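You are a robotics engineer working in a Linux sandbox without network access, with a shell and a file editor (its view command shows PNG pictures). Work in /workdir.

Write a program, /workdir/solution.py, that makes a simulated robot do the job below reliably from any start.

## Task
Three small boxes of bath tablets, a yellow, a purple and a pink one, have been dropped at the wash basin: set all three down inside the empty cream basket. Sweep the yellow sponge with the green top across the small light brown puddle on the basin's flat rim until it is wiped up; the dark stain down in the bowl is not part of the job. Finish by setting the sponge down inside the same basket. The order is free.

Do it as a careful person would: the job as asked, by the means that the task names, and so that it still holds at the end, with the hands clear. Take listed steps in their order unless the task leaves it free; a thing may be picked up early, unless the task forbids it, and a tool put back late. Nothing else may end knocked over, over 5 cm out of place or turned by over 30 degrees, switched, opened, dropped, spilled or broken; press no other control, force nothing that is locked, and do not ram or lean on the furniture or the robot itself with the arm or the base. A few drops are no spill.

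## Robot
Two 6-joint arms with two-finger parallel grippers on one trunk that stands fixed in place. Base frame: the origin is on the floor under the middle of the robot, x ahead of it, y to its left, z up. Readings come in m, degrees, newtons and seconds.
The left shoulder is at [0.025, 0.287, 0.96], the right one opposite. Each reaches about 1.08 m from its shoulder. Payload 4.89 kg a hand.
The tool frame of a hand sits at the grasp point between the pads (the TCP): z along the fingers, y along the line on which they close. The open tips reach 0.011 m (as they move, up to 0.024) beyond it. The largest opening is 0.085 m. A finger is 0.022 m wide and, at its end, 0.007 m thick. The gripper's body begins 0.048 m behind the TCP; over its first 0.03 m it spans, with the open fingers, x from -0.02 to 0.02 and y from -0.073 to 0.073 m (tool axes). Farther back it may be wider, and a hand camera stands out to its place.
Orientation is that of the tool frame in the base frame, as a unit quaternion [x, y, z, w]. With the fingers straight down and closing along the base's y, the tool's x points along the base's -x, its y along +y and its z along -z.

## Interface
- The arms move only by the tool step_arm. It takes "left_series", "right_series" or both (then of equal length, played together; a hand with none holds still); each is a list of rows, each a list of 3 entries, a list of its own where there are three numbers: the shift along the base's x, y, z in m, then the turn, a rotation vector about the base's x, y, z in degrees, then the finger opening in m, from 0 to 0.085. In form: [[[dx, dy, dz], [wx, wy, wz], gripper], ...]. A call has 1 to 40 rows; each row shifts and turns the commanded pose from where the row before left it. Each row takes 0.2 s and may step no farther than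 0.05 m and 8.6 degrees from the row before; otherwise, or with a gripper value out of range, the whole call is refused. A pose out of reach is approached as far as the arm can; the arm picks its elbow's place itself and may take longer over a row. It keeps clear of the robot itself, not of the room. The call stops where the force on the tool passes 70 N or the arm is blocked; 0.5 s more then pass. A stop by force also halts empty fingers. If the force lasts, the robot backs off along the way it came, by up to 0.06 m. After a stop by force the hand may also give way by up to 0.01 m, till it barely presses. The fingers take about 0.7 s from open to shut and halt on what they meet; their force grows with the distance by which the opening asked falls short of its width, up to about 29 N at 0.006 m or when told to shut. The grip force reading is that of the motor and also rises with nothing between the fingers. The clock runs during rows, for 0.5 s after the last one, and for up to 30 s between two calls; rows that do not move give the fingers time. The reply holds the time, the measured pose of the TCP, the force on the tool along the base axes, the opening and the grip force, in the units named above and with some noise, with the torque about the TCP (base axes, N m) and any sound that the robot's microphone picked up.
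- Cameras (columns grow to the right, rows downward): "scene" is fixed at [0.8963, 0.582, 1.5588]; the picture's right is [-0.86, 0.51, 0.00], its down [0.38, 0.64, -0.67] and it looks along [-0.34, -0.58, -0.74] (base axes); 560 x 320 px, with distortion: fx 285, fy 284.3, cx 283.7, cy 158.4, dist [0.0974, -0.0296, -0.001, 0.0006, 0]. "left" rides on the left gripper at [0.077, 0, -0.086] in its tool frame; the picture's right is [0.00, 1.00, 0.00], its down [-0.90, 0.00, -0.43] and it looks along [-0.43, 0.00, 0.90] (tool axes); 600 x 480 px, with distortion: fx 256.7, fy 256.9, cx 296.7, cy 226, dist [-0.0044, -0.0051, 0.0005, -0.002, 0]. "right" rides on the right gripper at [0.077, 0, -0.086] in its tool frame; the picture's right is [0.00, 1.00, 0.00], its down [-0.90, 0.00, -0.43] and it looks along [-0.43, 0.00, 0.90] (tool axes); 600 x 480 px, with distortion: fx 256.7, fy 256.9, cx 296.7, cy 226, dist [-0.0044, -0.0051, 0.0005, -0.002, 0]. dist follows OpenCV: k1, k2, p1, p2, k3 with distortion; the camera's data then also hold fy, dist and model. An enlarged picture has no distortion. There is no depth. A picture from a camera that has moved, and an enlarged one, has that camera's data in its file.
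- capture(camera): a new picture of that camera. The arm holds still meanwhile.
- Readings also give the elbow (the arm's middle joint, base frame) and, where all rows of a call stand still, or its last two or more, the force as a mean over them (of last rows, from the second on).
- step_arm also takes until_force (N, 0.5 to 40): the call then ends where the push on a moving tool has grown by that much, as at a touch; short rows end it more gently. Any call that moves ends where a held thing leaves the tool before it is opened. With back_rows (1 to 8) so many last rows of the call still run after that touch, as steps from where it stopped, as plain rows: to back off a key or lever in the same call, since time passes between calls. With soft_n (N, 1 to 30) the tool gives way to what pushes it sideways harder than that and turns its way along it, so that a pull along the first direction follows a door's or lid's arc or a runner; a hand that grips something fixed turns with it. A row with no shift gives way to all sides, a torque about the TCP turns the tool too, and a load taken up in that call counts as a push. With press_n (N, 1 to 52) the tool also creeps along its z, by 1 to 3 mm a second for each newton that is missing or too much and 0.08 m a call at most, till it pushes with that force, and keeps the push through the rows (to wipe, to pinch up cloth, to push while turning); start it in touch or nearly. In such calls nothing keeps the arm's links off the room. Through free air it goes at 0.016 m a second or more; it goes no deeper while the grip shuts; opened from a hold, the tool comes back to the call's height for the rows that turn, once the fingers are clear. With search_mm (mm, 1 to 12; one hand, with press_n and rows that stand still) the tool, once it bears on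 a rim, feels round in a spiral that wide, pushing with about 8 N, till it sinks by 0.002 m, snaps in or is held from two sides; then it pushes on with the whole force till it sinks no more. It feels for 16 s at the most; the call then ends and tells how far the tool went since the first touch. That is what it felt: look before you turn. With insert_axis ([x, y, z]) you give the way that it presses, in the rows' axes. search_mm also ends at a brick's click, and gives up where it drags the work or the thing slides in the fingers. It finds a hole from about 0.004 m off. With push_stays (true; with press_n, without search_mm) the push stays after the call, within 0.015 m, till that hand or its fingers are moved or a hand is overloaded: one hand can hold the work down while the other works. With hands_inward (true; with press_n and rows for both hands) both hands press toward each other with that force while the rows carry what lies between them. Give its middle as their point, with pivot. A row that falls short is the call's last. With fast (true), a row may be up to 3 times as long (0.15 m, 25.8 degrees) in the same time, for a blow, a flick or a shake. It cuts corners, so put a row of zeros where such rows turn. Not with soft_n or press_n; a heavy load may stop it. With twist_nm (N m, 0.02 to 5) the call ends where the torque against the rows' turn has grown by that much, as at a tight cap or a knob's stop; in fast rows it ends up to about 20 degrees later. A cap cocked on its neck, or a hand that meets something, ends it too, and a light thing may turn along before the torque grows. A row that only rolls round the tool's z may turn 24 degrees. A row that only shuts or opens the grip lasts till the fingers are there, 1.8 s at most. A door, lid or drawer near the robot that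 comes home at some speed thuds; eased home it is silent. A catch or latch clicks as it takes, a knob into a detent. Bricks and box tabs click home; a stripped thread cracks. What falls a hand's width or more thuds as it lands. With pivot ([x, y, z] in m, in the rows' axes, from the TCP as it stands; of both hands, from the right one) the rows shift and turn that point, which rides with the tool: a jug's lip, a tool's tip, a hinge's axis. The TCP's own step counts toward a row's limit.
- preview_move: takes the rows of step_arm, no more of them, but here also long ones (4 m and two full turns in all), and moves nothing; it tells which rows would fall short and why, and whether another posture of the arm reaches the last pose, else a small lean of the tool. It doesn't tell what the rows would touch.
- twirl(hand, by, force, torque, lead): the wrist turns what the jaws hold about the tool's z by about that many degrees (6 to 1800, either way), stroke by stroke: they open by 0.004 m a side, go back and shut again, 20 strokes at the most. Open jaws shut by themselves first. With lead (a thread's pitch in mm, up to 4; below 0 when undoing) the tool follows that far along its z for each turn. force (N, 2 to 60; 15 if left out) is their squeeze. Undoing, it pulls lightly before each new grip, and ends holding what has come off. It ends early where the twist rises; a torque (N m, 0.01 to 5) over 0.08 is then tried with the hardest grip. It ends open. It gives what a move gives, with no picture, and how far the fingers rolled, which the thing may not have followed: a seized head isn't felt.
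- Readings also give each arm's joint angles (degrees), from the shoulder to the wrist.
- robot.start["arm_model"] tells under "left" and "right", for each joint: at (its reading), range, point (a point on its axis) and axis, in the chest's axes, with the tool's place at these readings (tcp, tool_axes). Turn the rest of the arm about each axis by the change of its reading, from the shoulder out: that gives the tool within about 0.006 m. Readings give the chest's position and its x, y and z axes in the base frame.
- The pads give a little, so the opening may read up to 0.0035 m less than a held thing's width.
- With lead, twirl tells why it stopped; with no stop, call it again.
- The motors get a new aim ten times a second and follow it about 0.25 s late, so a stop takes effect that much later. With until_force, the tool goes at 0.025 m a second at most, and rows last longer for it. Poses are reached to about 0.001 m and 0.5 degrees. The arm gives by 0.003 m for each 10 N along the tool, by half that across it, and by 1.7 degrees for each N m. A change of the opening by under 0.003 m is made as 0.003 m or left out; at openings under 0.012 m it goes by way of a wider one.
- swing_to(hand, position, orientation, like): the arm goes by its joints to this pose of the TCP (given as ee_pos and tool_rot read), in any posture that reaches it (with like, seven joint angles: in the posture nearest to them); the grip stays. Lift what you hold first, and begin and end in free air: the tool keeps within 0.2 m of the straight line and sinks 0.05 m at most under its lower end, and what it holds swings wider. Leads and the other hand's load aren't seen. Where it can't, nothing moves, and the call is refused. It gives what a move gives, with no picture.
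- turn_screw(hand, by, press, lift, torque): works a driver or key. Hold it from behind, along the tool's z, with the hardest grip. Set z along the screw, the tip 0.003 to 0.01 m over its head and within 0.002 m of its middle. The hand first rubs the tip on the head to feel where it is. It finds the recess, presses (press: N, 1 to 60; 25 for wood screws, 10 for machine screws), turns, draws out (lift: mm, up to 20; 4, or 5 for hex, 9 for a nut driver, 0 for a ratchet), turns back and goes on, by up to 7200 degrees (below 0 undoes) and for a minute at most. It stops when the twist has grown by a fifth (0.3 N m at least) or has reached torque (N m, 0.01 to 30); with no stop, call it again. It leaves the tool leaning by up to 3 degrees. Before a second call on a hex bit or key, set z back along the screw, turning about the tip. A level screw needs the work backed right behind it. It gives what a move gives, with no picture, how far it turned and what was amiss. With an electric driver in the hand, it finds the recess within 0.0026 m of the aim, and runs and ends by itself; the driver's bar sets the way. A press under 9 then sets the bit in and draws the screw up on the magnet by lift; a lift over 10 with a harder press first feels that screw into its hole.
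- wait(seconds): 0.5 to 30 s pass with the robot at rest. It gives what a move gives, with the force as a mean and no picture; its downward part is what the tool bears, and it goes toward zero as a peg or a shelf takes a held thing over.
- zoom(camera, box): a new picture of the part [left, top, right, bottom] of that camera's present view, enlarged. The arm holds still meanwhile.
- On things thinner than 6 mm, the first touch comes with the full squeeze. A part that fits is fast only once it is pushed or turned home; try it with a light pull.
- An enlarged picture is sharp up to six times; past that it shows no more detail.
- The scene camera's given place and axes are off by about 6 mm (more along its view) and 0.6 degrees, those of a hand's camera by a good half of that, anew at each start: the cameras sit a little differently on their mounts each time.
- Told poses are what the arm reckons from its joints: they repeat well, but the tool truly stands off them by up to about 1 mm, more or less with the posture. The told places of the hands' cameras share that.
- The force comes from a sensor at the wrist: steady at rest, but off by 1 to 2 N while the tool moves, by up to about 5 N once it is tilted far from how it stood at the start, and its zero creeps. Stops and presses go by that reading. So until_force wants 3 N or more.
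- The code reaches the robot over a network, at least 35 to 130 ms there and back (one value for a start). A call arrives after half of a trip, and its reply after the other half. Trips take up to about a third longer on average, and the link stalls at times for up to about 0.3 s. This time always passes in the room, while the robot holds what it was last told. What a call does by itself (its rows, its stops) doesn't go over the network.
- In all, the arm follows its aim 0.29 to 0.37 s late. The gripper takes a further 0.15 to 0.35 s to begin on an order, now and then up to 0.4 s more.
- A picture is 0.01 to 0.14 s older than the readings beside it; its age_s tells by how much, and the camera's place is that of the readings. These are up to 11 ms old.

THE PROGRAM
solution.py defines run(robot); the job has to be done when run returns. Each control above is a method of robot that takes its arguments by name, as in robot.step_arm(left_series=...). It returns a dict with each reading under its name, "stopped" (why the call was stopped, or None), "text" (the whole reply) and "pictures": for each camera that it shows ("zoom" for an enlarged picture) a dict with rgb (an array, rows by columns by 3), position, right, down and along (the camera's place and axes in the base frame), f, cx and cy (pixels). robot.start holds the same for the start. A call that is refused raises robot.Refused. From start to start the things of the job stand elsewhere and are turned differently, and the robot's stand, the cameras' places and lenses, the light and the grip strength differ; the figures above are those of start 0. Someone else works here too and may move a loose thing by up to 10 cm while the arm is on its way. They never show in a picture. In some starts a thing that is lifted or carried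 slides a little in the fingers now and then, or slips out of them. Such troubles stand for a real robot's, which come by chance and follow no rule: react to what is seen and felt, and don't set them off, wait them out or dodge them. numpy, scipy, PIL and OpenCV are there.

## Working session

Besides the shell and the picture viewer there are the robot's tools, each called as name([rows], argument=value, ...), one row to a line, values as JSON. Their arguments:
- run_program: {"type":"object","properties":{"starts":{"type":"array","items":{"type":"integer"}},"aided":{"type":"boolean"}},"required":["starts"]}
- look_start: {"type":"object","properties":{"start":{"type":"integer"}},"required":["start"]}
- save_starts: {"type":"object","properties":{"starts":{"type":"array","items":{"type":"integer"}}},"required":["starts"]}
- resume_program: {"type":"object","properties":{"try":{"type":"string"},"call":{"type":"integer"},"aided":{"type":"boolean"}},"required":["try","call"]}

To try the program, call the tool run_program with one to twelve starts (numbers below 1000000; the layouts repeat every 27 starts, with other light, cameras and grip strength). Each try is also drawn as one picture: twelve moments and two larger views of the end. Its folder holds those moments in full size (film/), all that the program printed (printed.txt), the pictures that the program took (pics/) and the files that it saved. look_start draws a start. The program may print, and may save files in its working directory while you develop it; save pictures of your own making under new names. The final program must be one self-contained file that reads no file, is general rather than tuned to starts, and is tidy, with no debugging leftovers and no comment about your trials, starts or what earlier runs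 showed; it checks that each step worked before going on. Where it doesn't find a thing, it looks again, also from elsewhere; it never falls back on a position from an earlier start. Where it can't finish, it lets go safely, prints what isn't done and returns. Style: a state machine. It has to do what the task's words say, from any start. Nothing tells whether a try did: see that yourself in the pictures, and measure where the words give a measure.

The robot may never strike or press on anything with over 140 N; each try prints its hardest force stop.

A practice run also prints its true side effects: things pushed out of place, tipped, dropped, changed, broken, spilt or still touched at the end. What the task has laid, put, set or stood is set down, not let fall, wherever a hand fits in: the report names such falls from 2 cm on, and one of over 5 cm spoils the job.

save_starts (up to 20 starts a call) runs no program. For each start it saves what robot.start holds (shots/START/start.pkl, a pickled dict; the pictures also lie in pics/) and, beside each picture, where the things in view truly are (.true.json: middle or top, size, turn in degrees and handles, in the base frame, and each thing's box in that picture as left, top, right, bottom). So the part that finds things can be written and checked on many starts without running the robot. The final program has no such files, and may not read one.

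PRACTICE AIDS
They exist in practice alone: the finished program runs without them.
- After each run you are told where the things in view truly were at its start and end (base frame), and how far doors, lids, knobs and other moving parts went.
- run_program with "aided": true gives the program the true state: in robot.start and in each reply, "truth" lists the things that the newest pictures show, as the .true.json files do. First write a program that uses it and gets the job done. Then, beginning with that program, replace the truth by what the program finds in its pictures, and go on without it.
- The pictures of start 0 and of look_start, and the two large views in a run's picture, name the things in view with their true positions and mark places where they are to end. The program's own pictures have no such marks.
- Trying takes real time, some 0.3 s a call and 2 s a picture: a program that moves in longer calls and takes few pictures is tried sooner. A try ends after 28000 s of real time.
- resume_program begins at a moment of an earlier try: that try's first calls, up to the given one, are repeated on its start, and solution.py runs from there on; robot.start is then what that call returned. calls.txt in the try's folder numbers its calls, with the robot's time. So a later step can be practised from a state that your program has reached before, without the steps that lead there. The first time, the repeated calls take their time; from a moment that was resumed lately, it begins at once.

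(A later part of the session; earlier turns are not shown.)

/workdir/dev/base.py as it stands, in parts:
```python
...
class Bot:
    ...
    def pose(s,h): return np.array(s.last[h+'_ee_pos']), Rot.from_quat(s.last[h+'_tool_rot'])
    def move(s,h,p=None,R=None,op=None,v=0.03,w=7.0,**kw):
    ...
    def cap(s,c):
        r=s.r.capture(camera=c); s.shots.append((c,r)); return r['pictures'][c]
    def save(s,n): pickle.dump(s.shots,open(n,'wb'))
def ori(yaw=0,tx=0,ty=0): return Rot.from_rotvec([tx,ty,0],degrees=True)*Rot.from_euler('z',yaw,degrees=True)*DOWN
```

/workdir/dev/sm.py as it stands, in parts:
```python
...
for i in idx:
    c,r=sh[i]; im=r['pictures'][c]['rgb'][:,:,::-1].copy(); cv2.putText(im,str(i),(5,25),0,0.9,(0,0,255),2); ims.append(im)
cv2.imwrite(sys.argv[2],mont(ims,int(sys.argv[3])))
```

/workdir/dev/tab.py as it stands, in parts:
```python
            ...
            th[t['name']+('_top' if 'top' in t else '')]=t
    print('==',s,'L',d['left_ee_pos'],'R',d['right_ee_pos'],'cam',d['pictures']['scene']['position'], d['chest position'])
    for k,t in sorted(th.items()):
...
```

View /workdir/dev/m1.png

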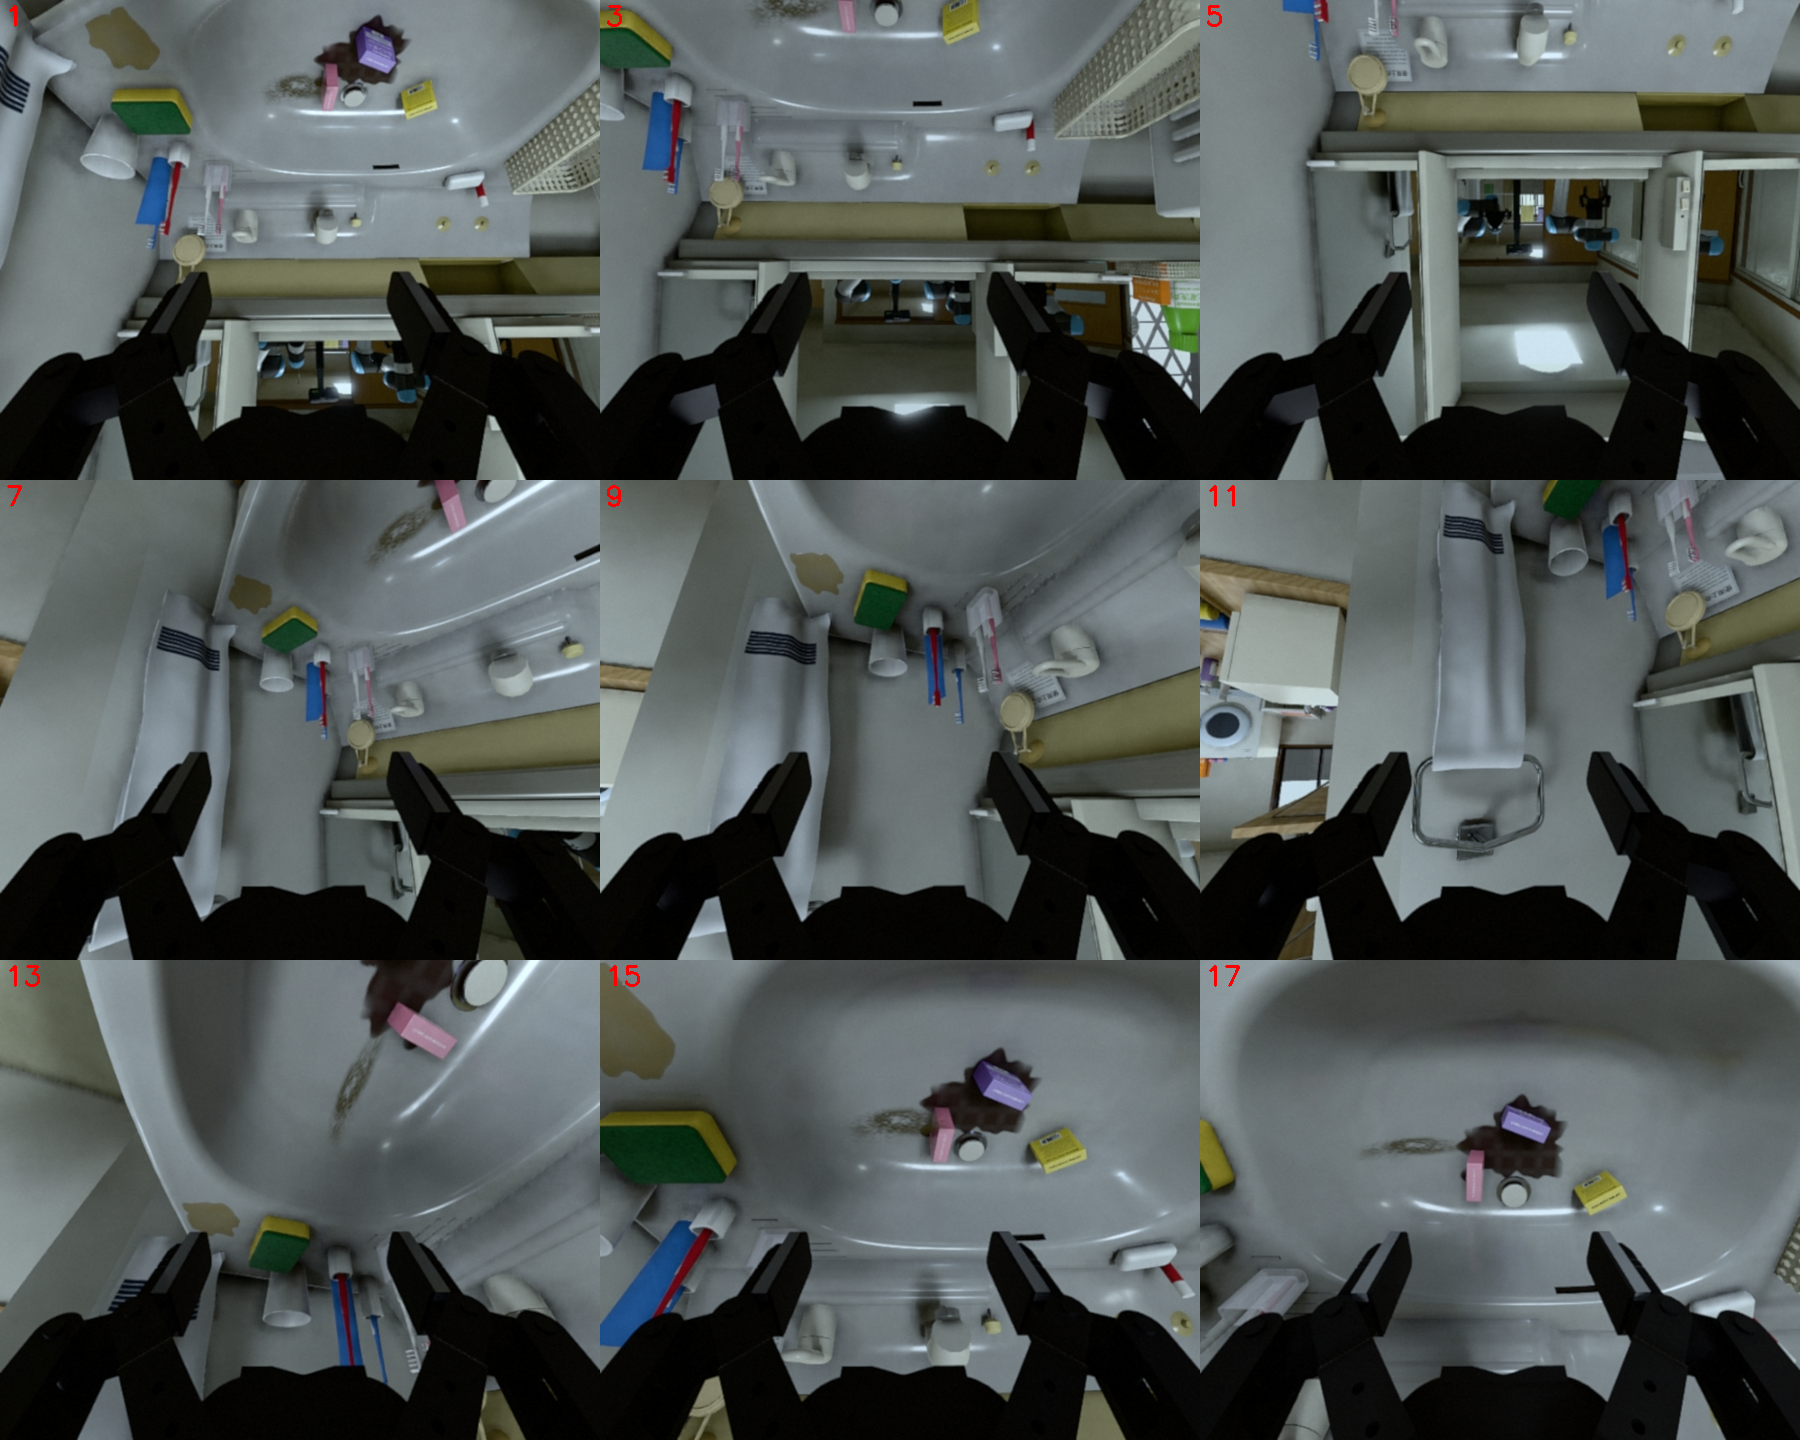

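View /workdir/dev/m2.png

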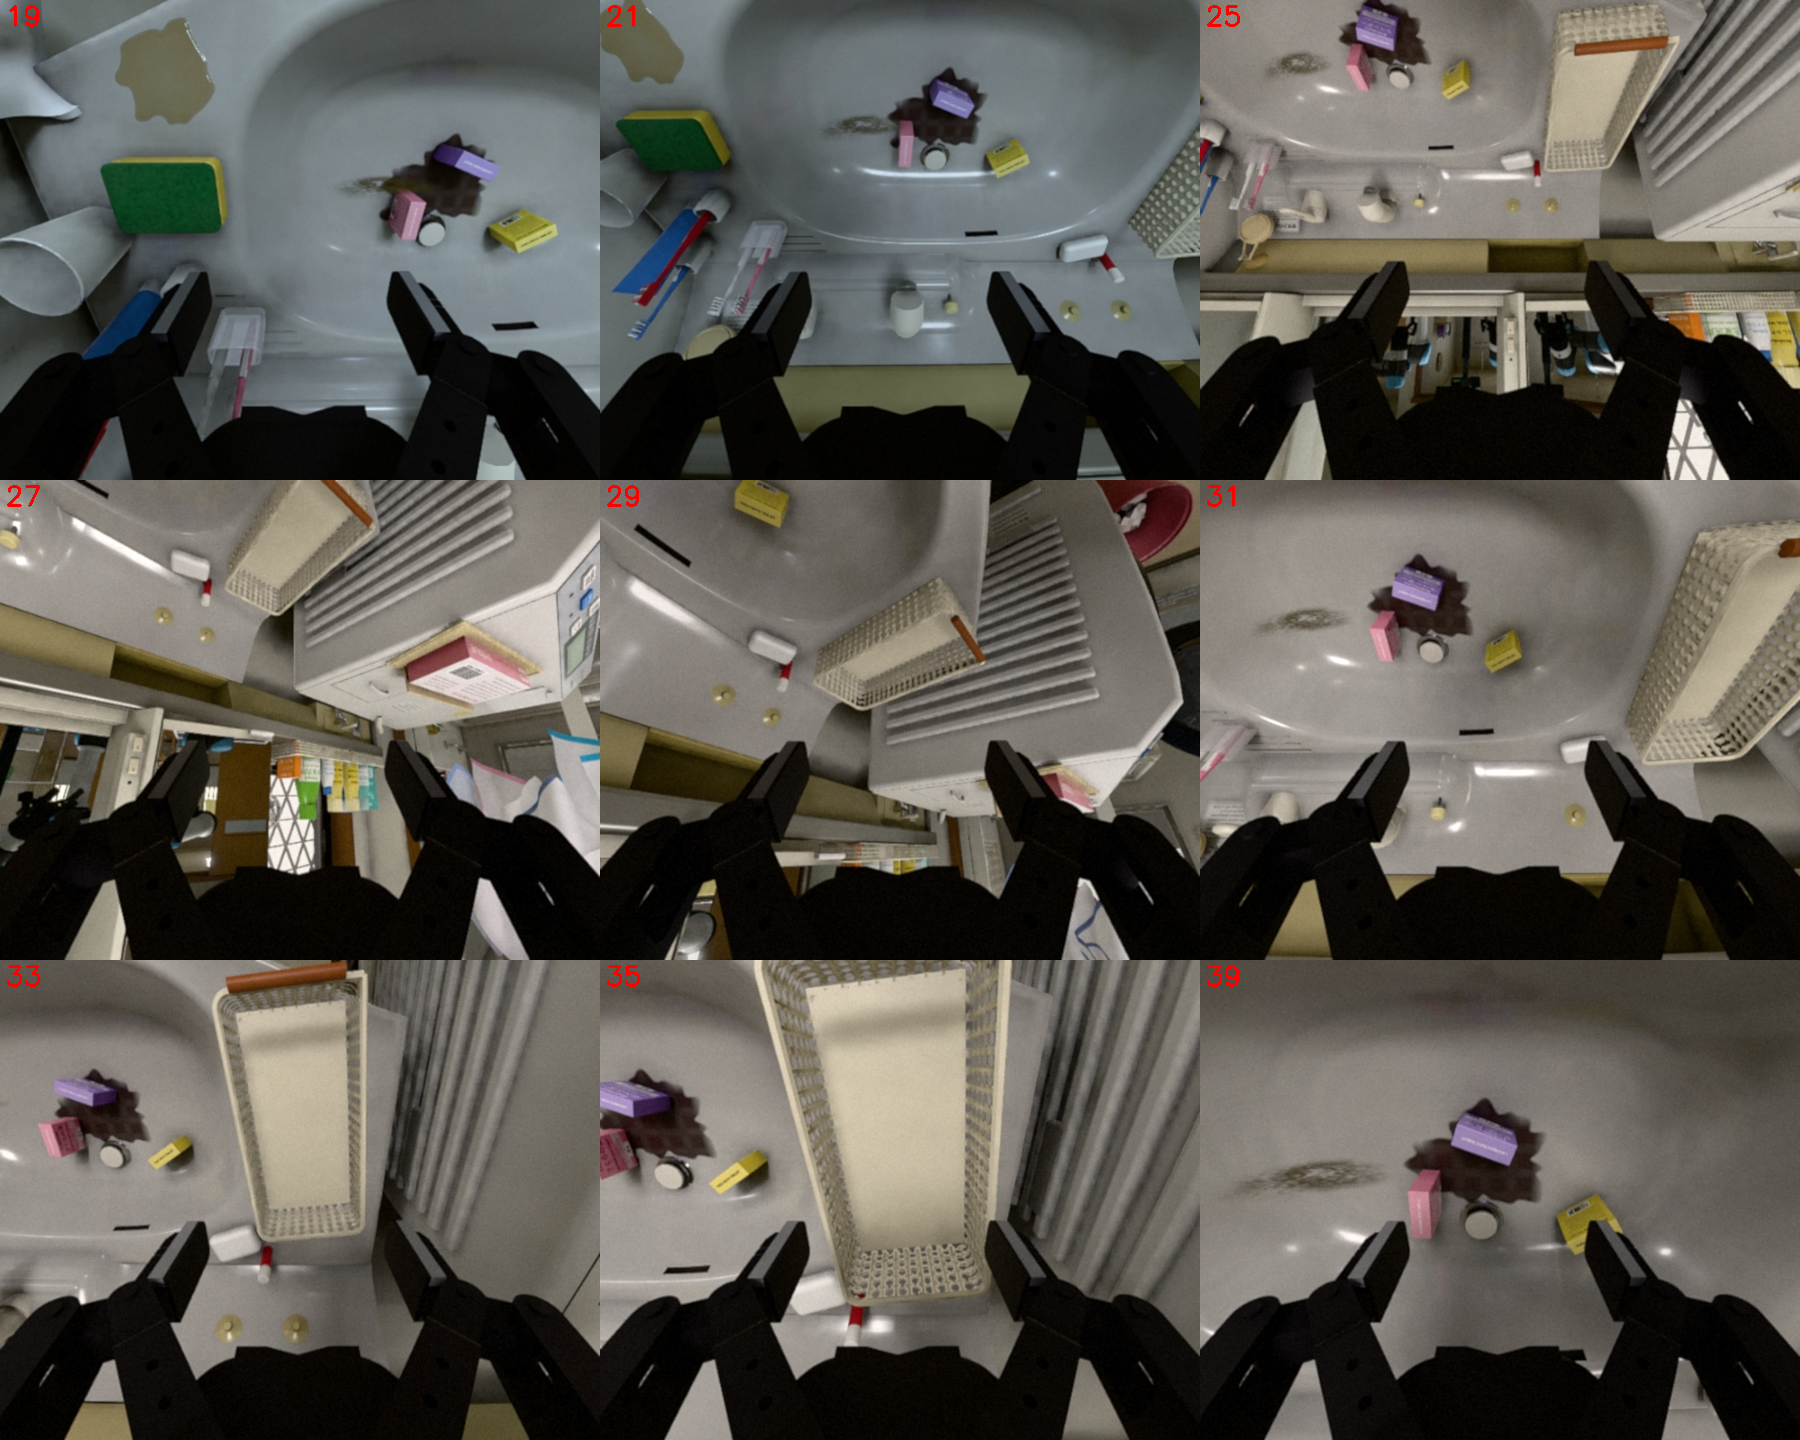

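```bash
cd /workdir; cat > dev/geo.py <<'E'
import numpy as np, cv2, pickle
class Cam:
    def __init__(s,p):
        s.rgb=p['rgb']; s.pos=np.array(p['position'],float); s.R=np.array([p['right'],p['down'],p['along']],float)
        s.K=np.array([[p['f'],0,p['cx']],[0,p.get('fy',p['f']),p['cy']],[0,0,1.]]); s.d=np.array(p.get('dist',np.zeros(5)),float)
    def proj(s,P):
        P=np.asarray(P,float); q=(P-s.pos)@s.R.T; z=q[...,2]; x=q[...,0]/z; y=q[...,1]/z; r2=x*x+y*y; k1,k2,p1,p2,k3=s.d
        g=1+k1*r2+k2*r2*r2
        u=x*g+2*p1*x*y+p2*(r2+2*x*x); v=y*g+p1*(r2+2*y*y)+2*p2*x*y
        o=np.stack([u*s.K[0,0]+s.K[0,2],v*s.K[1,1]+s.K[1,2]],-1); o[(z<0.01)|(r2>3)]=-1e3
        return o
    def ray(s,uv):
        n=cv2.undistortPoints(np.array(uv,float).reshape(-1,1,2),s.K,s.d).reshape(-1,2)
        d=np.c_[n,np.ones(len(n))]@s.R; return d/np.linalg.norm(d,axis=1,keepdims=True)
    def on(s,uv,val,ax=2):
        d=s.ray(uv); return s.pos+d*((val-s.pos[ax])/d[:,ax])[:,None]
def tri(obs):
    A=np.zeros((3,3));b=np.zeros(3)
    for c,uv in obs:
        d=c.ray(uv)[0]; M=np.eye(3)-np.outer(d,d); A+=M; b+=M@c.pos
    p=np.linalg.solve(A,b)
    return np.round(p,3),[round(float(np.linalg.norm(c.proj(p[None])[0]-uv)),1) for c,uv in obs]
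def load(n): return [Cam(r['pictures'][c]) for c,r in pickle.load(open(n,'rb'))]
def ortho(c,z,x0,x1,y0,y1,res=0.001,grid=0.05):
    X,Y=np.meshgrid(np.arange(x0,x1,res),np.arange(y0,y1,res),indexing='ij')
    uv=c.proj(np.stack([X,Y,np.full_like(X,z)],-1)).astype(np.float32)
    im=cv2.remap(c.rgb[:,:,::-1],uv[...,0],uv[...,1],cv2.INTER_CUBIC)
    im=np.clip(im*1.3,0,255).astype(np.uint8)
    if grid:
        for x in np.arange(np.ceil(x0/grid)*grid,x1,grid):
            r=int(round((x-x0)/res)); im[min(r,im.shape[0]-1),::3]=(0,0,255); cv2.putText(im,f'{x:.2f}',(0,r),0,0.4,(0,255,255))
        for y in np.arange(np.ceil(y0/grid)*grid,y1,grid):
            r=int(round((y-y0)/res)); im[::3,min(r,im.shape[1]-1)]=(0,0,255); cv2.putText(im,f'{y:.2f}',(r,12),0,0.4,(0,255,255))
    return im
E
cat > dev/t1.py <<'E'
import sys; sys.path.insert(0,'dev')
from geo import *
C=load('runs/003_start0/survey.pkl')
a=ortho(C[23],0.79,0.45,1.1,-0.55,0.55,0.0008); b=ortho(C[0],0.79,0.45,1.1,-0.55,0.55,0.0008)
cv2.imwrite('dev/m1.png',np.vstack([a,b]))
a=ortho(C[19],0.79,0.55,0.9,-0.55,-0.2,0.0005); b=ortho(C[9],0.79,0.55,0.9,-0.55,-0.2,0.0005)
cv2.imwrite('dev/m2.png',np.hstack([a,b]))
print('tap spout',tri([(C[1],(326,236)),(C[3],(258,182)),(C[5],(332,55)),(C[7],(512,205)),(C[21],(306,325))]))
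print('spout mouth',tri([(C[1],(326,212)),(C[3],(258,162)),(C[5],(332,18)),(C[7],(508,176)),(C[21],(306,290))]))
print('lever tip',tri([(C[9],(437,189)),(C[11],(528,67)),(C[7],(393,228))]))
print('brush',tri([(C[9],(416,230)),(C[11],(487,127)),(C[7],(360,253)),(C[5],(166,72))]))
print('cab corner',tri([(C[7],(322,334)),(C[9],(374,333)),(C[11],(436,226)),(C[5],(108,161)),(C[1],(119,334))]))
print('towel tip',tri([(C[7],(235,148)),(C[9],(230,137)),(C[11],(314,24)),(C[1],(75,66)),(C[19],(79,114))]))
print('towel corner',tri([(C[7],(166,112)),(C[9],(157,118))]))
print('towel top',tri([(C[11],(233,288)),(C[7],(90,467))]))
print('wall/rim',C[19].on([(12,128),(40,200),(10,60),(120,2)],0.79))
print('wall/rim',C[9].on([(240,143),(270,157),(222,133)],0.79))
print('washer top corner',tri([(C[27],(295,210)),(C[29],(269,311)),(C[25],(455,240))]))
print('washer front corner',tri([(C[27],(556,122)),(C[29],(582,222))]))
print('door frame',tri([(C[5],(502,152)),(C[27],(162,229)),(C[25],(324,294)),(C[3],(412,262)),(C[1],(492,320))]))
print('door frame2',tri([(C[5],(219,153)),(C[3],(158,262)),(C[1],(223,322))]))
E
python3 dev/t1.py
```

```text
tap spout (array([ 0.994, -0.085,  0.934]), [1.2, 0.6, 3.9, 4.2, 0.3])
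spout mouth (array([ 0.968, -0.084,  0.89 ]), [2.7, 3.7, 2.4, 1.8, 1.7])
lever tip (array([ 0.968, -0.287,  0.928]), [1.6, 2.5, 1.0])
brush (array([ 1.048, -0.413,  0.945]), [0.4, 2.4, 0.9, 1.1])
cab corner (array([ 0.991, -0.505,  1.138]), [1.9, 1.3, 0.9, 3.3, 0.5])
towel tip (array([ 0.678, -0.442,  0.798]), [1.8, 2.2, 2.7, 3.3, 10.4])
towel corner (array([ 0.554, -0.468,  0.777]), [0.2, 0.2])
towel top (array([ 0.554, -0.468,  1.258]), [0.0, 0.0])
wall/rim [[ 0.69211668 -0.50591921  0.79      ]
 [ 0.76082451 -0.50911744  0.79      ]
 [ 0.63960322 -0.48372023  0.79      ]
 [ 0.60365246 -0.38233296  0.79      ]]
wall/rim [[ 0.69994627 -0.46958355  0.79      ]
 [ 0.76613353 -0.49481548  0.79      ]
 [ 0.66476358 -0.45173184  0.79      ]]
washer top corner (array([0.936, 0.523, 1.008]), [0.8, 0.1, 1.1])
washer front corner (array([0.454, 0.456, 1.017]), [51.9, 42.6])
door frame (array([1.   , 0.255, 1.111]), [2.2, 1.8, 1.4, 1.2, 2.4])
door frame2 (array([ 1.005, -0.302,  1.114]), [1.4, 0.9, 0.8])
```

View /workdir/dev/m1.png

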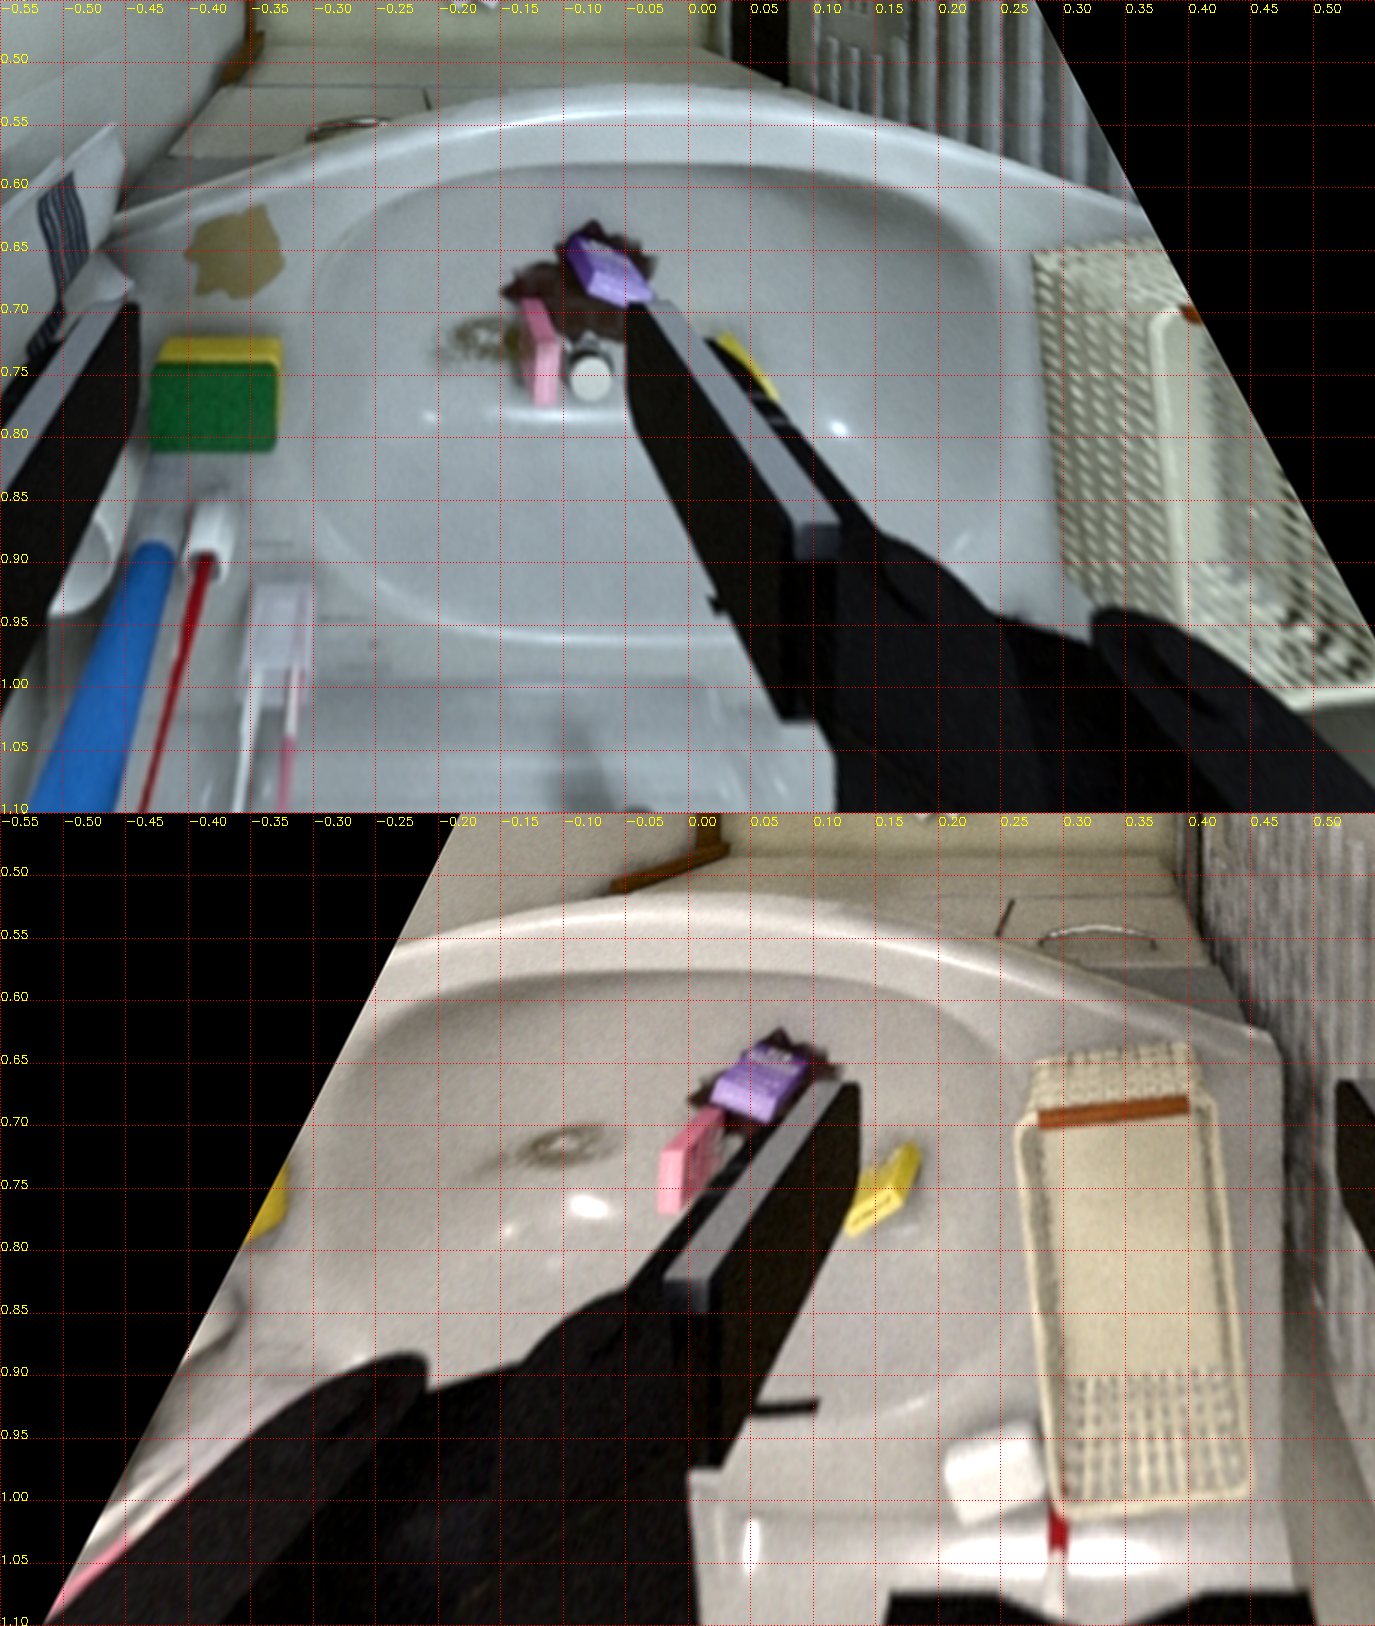

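View /workdir/dev/m2.png

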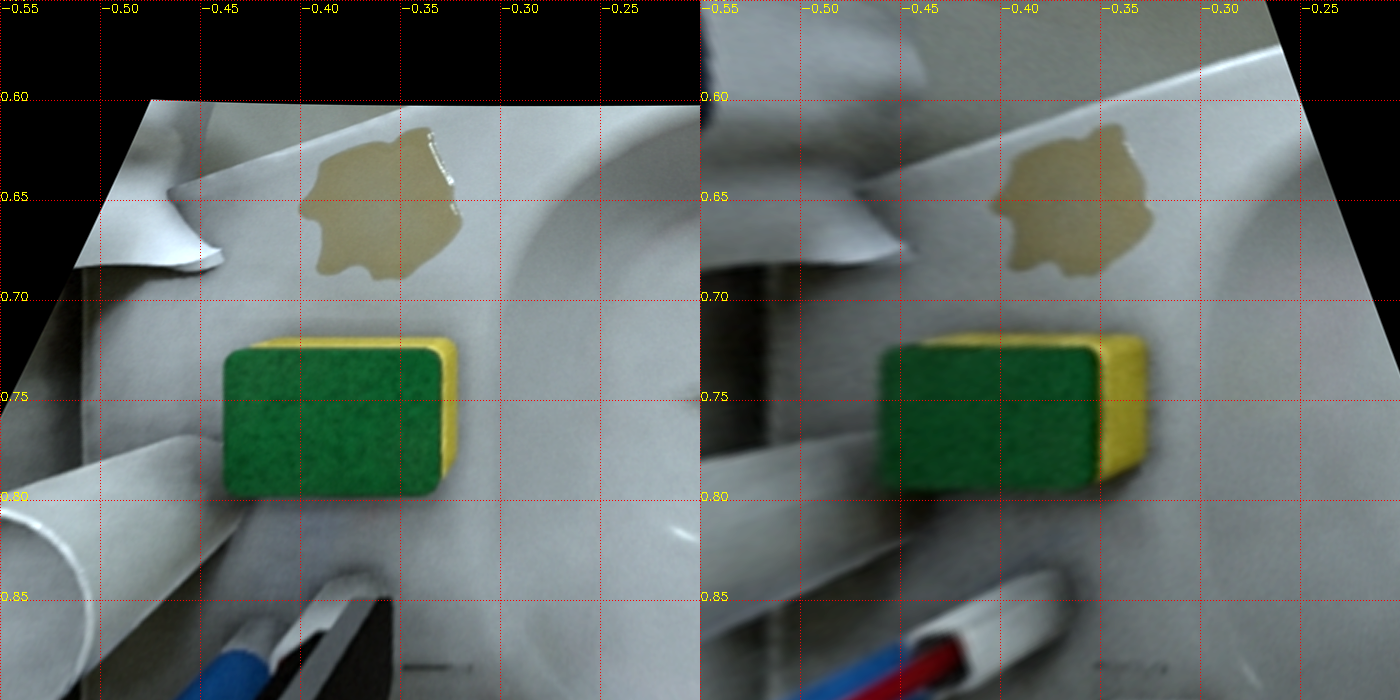

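```bash
cd /workdir; cat > dev/t2.py <<'E'
import sys; sys.path.insert(0,'dev')
from geo import *
import json
C=load('runs/003_start0/survey.pkl')
def st(s,c): return Cam(pickle.load(open(f'shots/{s}/start.pkl','rb'))['pictures'][c])
r=st(0,'right')
print('wall corner floor',r.on([(237,103),(243,178),(228,103),(234,176)],0.0))
print('wall corner',r.on([(0,101),(100,102)],-0.515,1))
a=ortho(C[27],1.01,0.25,1.0,0.4,0.9,0.001); b=ortho(C[2],1.01,0.25,1.0,0.4,0.9,0.001); c=ortho(st(2,'scene'),1.01,0.25,1.0,0.4,0.9,0.001)
d=ortho(C[27],1.06,0.25,1.0,0.4,0.9,0.001); e=ortho(C[2],1.06,0.25,1.0,0.4,0.9,0.001); f=ortho(st(10,'scene'),1.01,0.25,1.0,0.4,0.9,0.001)
cv2.imwrite('dev/m1.png',np.vstack([np.hstack([a,b,c]),np.hstack([d,e,f])]))
E
python3 dev/t2.py
```

```text
wall corner floor [[ 0.41908359 -0.50799512  0.        ]
 [ 0.74805661 -0.5117965   0.        ]
 [ 0.41907615 -0.54675253  0.        ]
 [ 0.73821699 -0.55440043  0.        ]]
wall corner [[ 0.4191786  -0.515       0.97459426]
 [ 0.42017975 -0.515       0.84409433]]
```

View /workdir/dev/m1.png

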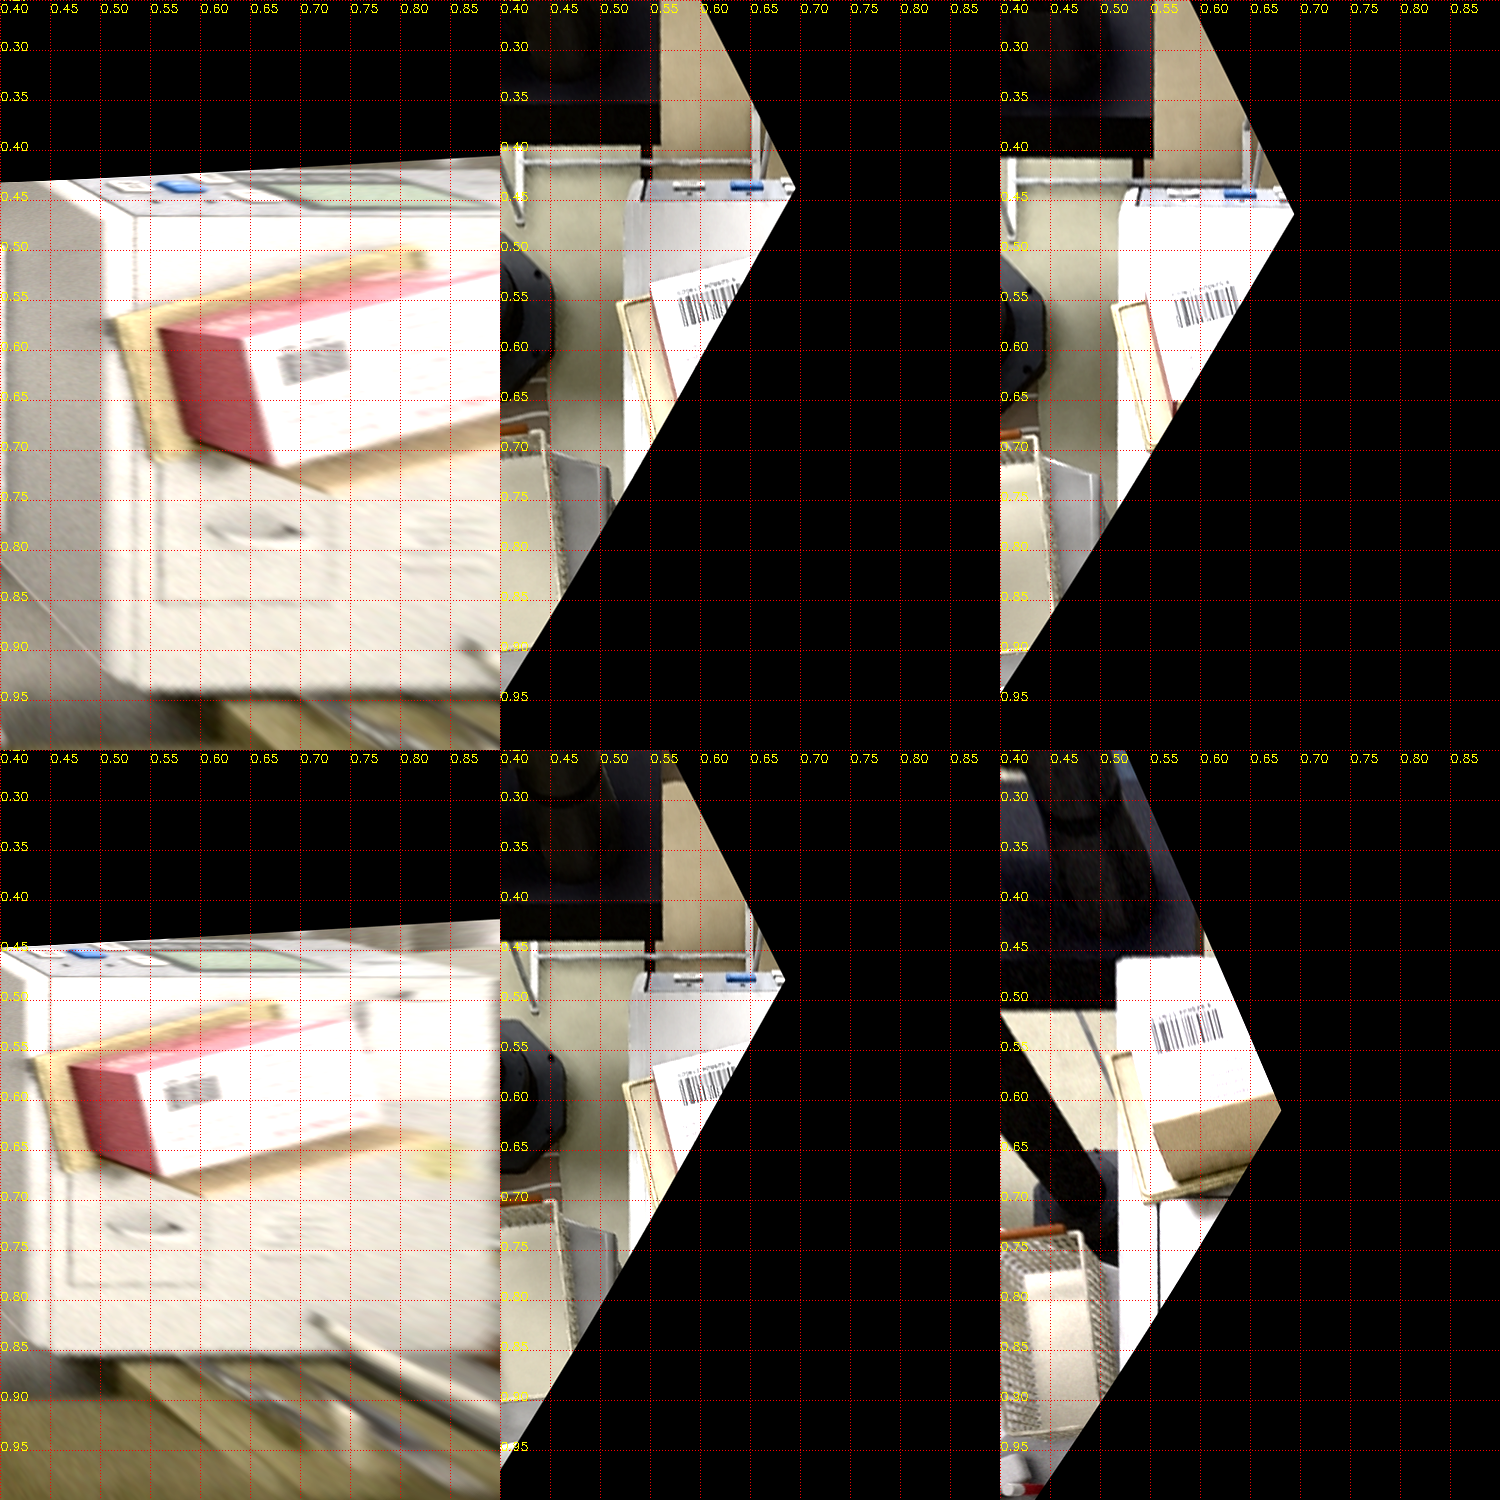

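```bash
cd /workdir; cat > dev/kin.py <<'E'
import numpy as np
from scipy.spatial.transform import Rotation as Rot
class Arm:
    def __init__(s,start,hand):
        m=start['arm_model'][hand]; c=np.array(start['chest position']); A=np.array(start['chest axes'])
        s.used=[i for i,r in enumerate(m['range']) if r[1]>r[0]]
        s.q0=np.radians(m['at'])[s.used]; s.lim=np.radians(m['range'])[s.used]
        s.pt=np.array(m['point'])[s.used]@A+c; s.ax=np.array(m['axis'])[s.used]@A
        s.ax/=np.linalg.norm(s.ax,axis=1,keepdims=True)
        s.tcp=np.array(m['tcp'])@A+c; s.R0=(np.array(m['tool_axes'])@A).T
    def fk(s,q):
        n=len(q); R=np.tile(np.eye(3),(n,1,1)); t=np.zeros((n,3)); P=[];W=[]
        for i in range(6):
            p=R@s.pt[i]+t; w=R@s.ax[i]; P.append(p); W.append(w)
            T=Rot.from_rotvec(w*(q[:,i]-s.q0[i])[:,None]).as_matrix()
            R=T@R; t=np.einsum('nij,nj->ni',T,t-p)+p
        return R@s.tcp+t,R@s.R0,np.stack(P,1),np.stack(W,1)
    def ik(s,p,R,it=40):
        q=np.tile(s.q0,(len(p),1))
        for _ in range(it):
            p1,R1,P,W=s.fk(q)
            e=np.c_[p-p1,0.3*Rot.from_matrix(R@R1.transpose(0,2,1)).as_rotvec()]
            J=np.concatenate([np.cross(W,p1[:,None]-P),0.3*W],2)
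            dq=np.linalg.solve(J@J.transpose(0,2,1)+1e-4*np.eye(6),J@e[...,None])[...,0]
            dq*=np.minimum(1,0.4/(np.abs(dq).max(1,keepdims=True)+1e-9))
            q=q+dq; q[:,2]=np.clip(q[:,2],0.1,2.8)
        return q,np.linalg.norm(e,axis=1)
E
cat > dev/t3.py <<'E'
import sys; sys.path.insert(0,'dev')
from kin import *; from base import *
np.set_printoptions(precision=3,suppress=True,linewidth=200)
st=pickle.load(open('shots/0/start.pkl','rb'))
a=Arm(st,'right')
for off in (0,-0.1):
  for x in (0.75,0.62):
    for t in (25,30,35,40,45):
        R=ori(90,-t,0)
        q,e=a.ik(np.array([[x,-0.365+off,0.82]]),R.as_matrix()[None]); p,R1,P,W=a.fk(q)
        print(off,x,t,np.degrees(q[0]).round(0),e.round(4),'w1',P[0,3]-[0,off,0],'elb',P[0,2]-[0,off,0],'camx',R.as_matrix()[:,0],'z',R.as_matrix()[:,2])
a=Arm(st,'left')
for off in (0,-0.1):
  for x in (0.70,0.84):
    for t in (0,10,15):
        R=ori(-84,t,0)
        q,e=a.ik(np.array([[x,0.355+off,0.82]]),R.as_matrix()[None]); p,R1,P,W=a.fk(q)
        print(off,x,t,np.degrees(q[0]).round(0),e.round(4),'w1',P[0,3]-[0,off,0],'elb',P[0,2]-[0,off,0],'camx',R.as_matrix()[:,0],'z',R.as_matrix()[:,2])
E
python3 dev/t3.py
```

```text
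0 0.75 25 [  2.  42.  85. 126. 115. -88.] [0.] w1 [ 0.654 -0.393  1.041] elb [ 0.342 -0.404  1.278] camx [-0.    -0.906  0.423] z [ 0.    -0.423 -0.906]
0 0.75 30 [  3.  43.  85. 126. 120. -86.] [0.] w1 [ 0.658 -0.377  1.033] elb [ 0.348 -0.396  1.272] camx [-0.    -0.866  0.5  ] z [ 0.    -0.5   -0.866]
0 0.75 35 [  5.  44.  84. 125. 125. -84.] [0.] w1 [ 0.661 -0.361  1.024] elb [ 0.354 -0.388  1.266] camx [-0.    -0.819  0.574] z [-0.    -0.574 -0.819]
0 0.75 40 [  6.  45.  83. 123. 130. -82.] [0.] w1 [ 0.665 -0.347  1.014] elb [ 0.36  -0.38   1.259] camx [-0.    -0.766  0.643] z [ 0.    -0.643 -0.766]
0 0.75 45 [  8.  47.  82. 122. 135. -79.] [0.] w1 [ 0.668 -0.333  1.004] elb [ 0.366 -0.373  1.251] camx [-0.    -0.707  0.707] z [ 0.    -0.707 -0.707]
0 0.62 25 [  2.  29. 109. 137. 115. -87.] [0.] w1 [ 0.525 -0.394  1.041] elb [ 0.264 -0.405  1.333] camx [-0.    -0.906  0.423] z [ 0.    -0.423 -0.906]
0 0.62 30 [  4.  30. 109. 136. 120. -85.] [0.] w1 [ 0.53  -0.378  1.034] elb [ 0.271 -0.397  1.328] camx [-0.    -0.866  0.5  ] z [ 0.    -0.5   -0.866]
0 0.62 35 [  6.  31. 108. 135. 125. -83.] [0.] w1 [ 0.534 -0.363  1.026] elb [ 0.28  -0.39   1.323] camx [-0.    -0.819  0.574] z [-0.    -0.574 -0.819]
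0 0.62 40 [  8.  33. 107. 134. 130. -80.] [0.] w1 [ 0.538 -0.349  1.016] elb [ 0.288 -0.382  1.316] camx [-0.    -0.766  0.643] z [ 0.    -0.643 -0.766]
0 0.62 45 [  9.  35. 106. 132. 134. -77.] [0.] w1 [ 0.543 -0.335  1.007] elb [ 0.297 -0.375  1.31 ] camx [-0.    -0.707  0.707] z [ 0.    -0.707 -0.707]
-0.1 0.75 25 [ -6.  41.  89. 132. 115. -97.] [0.] w1 [ 0.637 -0.378  1.034] elb [ 0.335 -0.344  1.283] camx [-0.    -0.906  0.423] z [ 0.    -0.423 -0.906]
-0.1 0.75 30 [ -5.  42.  89. 133. 120. -96.] [0.] w1 [ 0.64  -0.362  1.025] elb [ 0.342 -0.337  1.278] camx [-0.    -0.866  0.5  ] z [ 0.    -0.5   -0.866]
-0.1 0.75 35 [ -3.  43.  88. 134. 125. -94.] [0.] w1 [ 0.643 -0.347  1.014] elb [ 0.348 -0.33   1.272] camx [-0.    -0.819  0.574] z [-0.    -0.574 -0.819]
-0.1 0.75 40 [ -2.  44.  88. 134. 130. -93.] [0.] w1 [ 0.646 -0.333  1.002] elb [ 0.355 -0.323  1.266] camx [-0.    -0.766  0.643] z [ 0.    -0.643 -0.766]
-0.1 0.75 45 [ -1.  45.  88. 134. 135. -91.] [0.] w1 [ 0.649 -0.32   0.99 ] elb [ 0.363 -0.317  1.258] camx [-0.    -0.707  0.707] z [ 0.    -0.707 -0.707]
-0.1 0.62 25 [ -8.  28. 113. 144. 115. -99.] [0.] w1 [ 0.504 -0.375  1.033] elb [ 0.257 -0.34   1.336] camx [-0.    -0.906  0.423] z [ 0.    -0.423 -0.906]
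-0.1 0.62 30 [ -6.  29. 113. 145. 120. -97.] [0.] w1 [ 0.507 -0.36   1.024] elb [ 0.266 -0.335  1.331] camx [-0.    -0.866  0.5  ] z [ 0.    -0.5   -0.866]
-0.1 0.62 35 [ -4.  31. 112. 146. 125. -95.] [0.] w1 [ 0.511 -0.346  1.013] elb [ 0.276 -0.329  1.326] camx [-0.    -0.819  0.574] z [-0.    -0.574 -0.819]
-0.1 0.62 40 [ -2.  32. 112. 146. 130. -93.] [0.] w1 [ 0.515 -0.332  1.002] elb [ 0.286 -0.323  1.32 ] camx [-0.    -0.766  0.643] z [ 0.    -0.643 -0.766]
-0.1 0.62 45 [ -1.  34. 112. 146. 135. -91.] [0.] w1 [ 0.518 -0.32   0.99 ] elb [ 0.297 -0.316  1.313] camx [-0.    -0.707  0.707] z [ 0.    -0.707 -0.707]
0 0.7 0 [ -6.  33.  98. 131.  90. -90.] [0.] w1 [0.587 0.47  1.062] elb [0.291 0.438 1.317] camx [-0.105  0.995  0.   ] z [ 0.  0. -1.]
0 0.7 10 [ -2.  34.  97. 131. 100. -86.] [0.] w1 [0.595 0.436 1.058] elb [0.297 0.423 1.313] camx [-0.105  0.979  0.173] z [ 0.     0.174 -0.985]
0 0.7 15 [ -1.  35.  96. 131. 105. -85.] [0.] w1 [0.599 0.418 1.054] elb [0.302 0.415 1.31 ] camx [-0.105  0.961  0.257] z [ 0.     0.259 -0.966]
0 0.84 0 [ -5.  49.  68. 117.  90. -89.] [0.] w1 [0.729 0.473 1.062] elb [0.38  0.441 1.238] camx [-0.105  0.995  0.   ] z [ 0.  0. -1.]
0 0.84 10 [ -2.  50.  67. 117. 100. -86.] [0.] w1 [0.736 0.436 1.058] elb [0.385 0.424 1.233] camx [-0.105  0.979  0.173] z [ 0.     0.174 -0.985]
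0 0.84 15 [ -0.  51.  66. 117. 105. -84.] [0.] w1 [0.739 0.419 1.054] elb [0.389 0.416 1.23 ] camx [-0.105  0.961  0.257] z [ 0.     0.259 -0.966]
-0.1 0.7 0 [  3.  35.  94. 129.  90. -81.] [0.] w1 [0.606 0.487 1.062] elb [0.302 0.501 1.309] camx [-0.105  0.995  0.   ] z [ 0.  0. -1.]
-0.1 0.7 10 [  6.  36.  92. 127. 100. -77.] [0.] w1 [0.615 0.45  1.06 ] elb [0.309 0.485 1.303] camx [-0.105  0.979  0.173] z [ 0.     0.174 -0.985]
-0.1 0.7 15 [  8.  37.  91. 126. 105. -76.] [0.] w1 [0.619 0.432 1.058] elb [0.313 0.476 1.299] camx [-0.105  0.961  0.257] z [ 0.     0.259 -0.966]
-0.1 0.84 0 [  2.  51.  64. 115.  90. -82.] [0.] w1 [0.745 0.486 1.062] elb [0.39  0.5   1.227] camx [-0.105  0.995  0.   ] z [ 0.  0. -1.]
-0.1 0.84 10 [  5.  53.  61. 113. 100. -79.] [0.] w1 [0.752 0.449 1.06 ] elb [0.395 0.482 1.219] camx [-0.105  0.979  0.173] z [ 0.     0.174 -0.985]
-0.1 0.84 15 [  7.  54.  60. 112. 105. -77.] [0.] w1 [0.756 0.43  1.057] elb [0.399 0.473 1.213] camx [-0.105  0.961  0.257] z [ 0.     0.259 -0.966]
```

```bash
cd /workdir; cat dev/base.py > solution.py; cat >> solution.py <<'E'
def run(robot):
    b=Bot(robot)
    for t in robot.start['truth']: print(t if 'tablet' not in t['name'] else '')
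    b.move('left',[0.6,0.3,1.1],ori(-31))
    z=robot.zoom(camera='scene',box=[280,40,480,240]); b.shots.append(('zoom',z))
    R=ori(90,-38,0); ax=R.as_matrix()[:,2]
    g=np.array([0.75,-0.358,0.822])
    b.move('right',[0.62,-0.25,1.0],R)
    b.move('right',g-0.08*ax,R,op=0.08); b.cap('right')
    b.move('right',g,R,v=0.01,until_force=6); b.cap('right')
    for op in (0.058,0.054,0.05,0.045,0.04):
        b.op['right']=op
        r=b.last=robot.step_arm(right_series=[[[0,0,0],[0,0,0],op]]*3); print(op,r['right_opening'],r['right_grasp_force'],r['right_contact_force'])
        if r['right_grasp_force']>15: break
    b.cap('right')
    b.move('right',g+[0,0,0.02],R); b.cap('right'); print(b.last['right_opening'],b.last['right_grasp_force'])
    r=b.move('right',g+[0,0.005,-0.01],R,v=0.004,until_force=4); print(r['text'])
    for k in range(3):
        rows=[[[0,0,0],[0,0,0],op]]*3+[[[-0.01,0,0],[0,0,0],op]]*12
        if k: rows=[[[0,0,0],[0,0,0],op]]*3+[[[-0.01,0,0],[0,0,0],op]]*12+[[[0.01,0,0],[0,0,0],op]]*12
        r=b.last=robot.step_arm(right_series=rows,press_n=6,insert_axis=[0,0,-1]); print(r['text'])
        b.cap('right')
        p,_=b.pose('right')
        b.move('right',p+[0,0,0.04],R); b.move('right',[0.72,-0.27,0.9],R); b.cap('right')
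        z=robot.zoom(camera='scene',box=[170,85,260,155]); b.shots.append(('zoom',z))
        b.move('right',g+[0,0.005,0.02],R); b.move('right',g+[0,0.005,-0.01],R,v=0.004,until_force=4)
    b.move('right',g+[0,0.03,0.06],R)
    b.move('right',[0.75,-0.15,0.9],R)
    b.save('survey.pkl')
E
```

```text
(no output)
```

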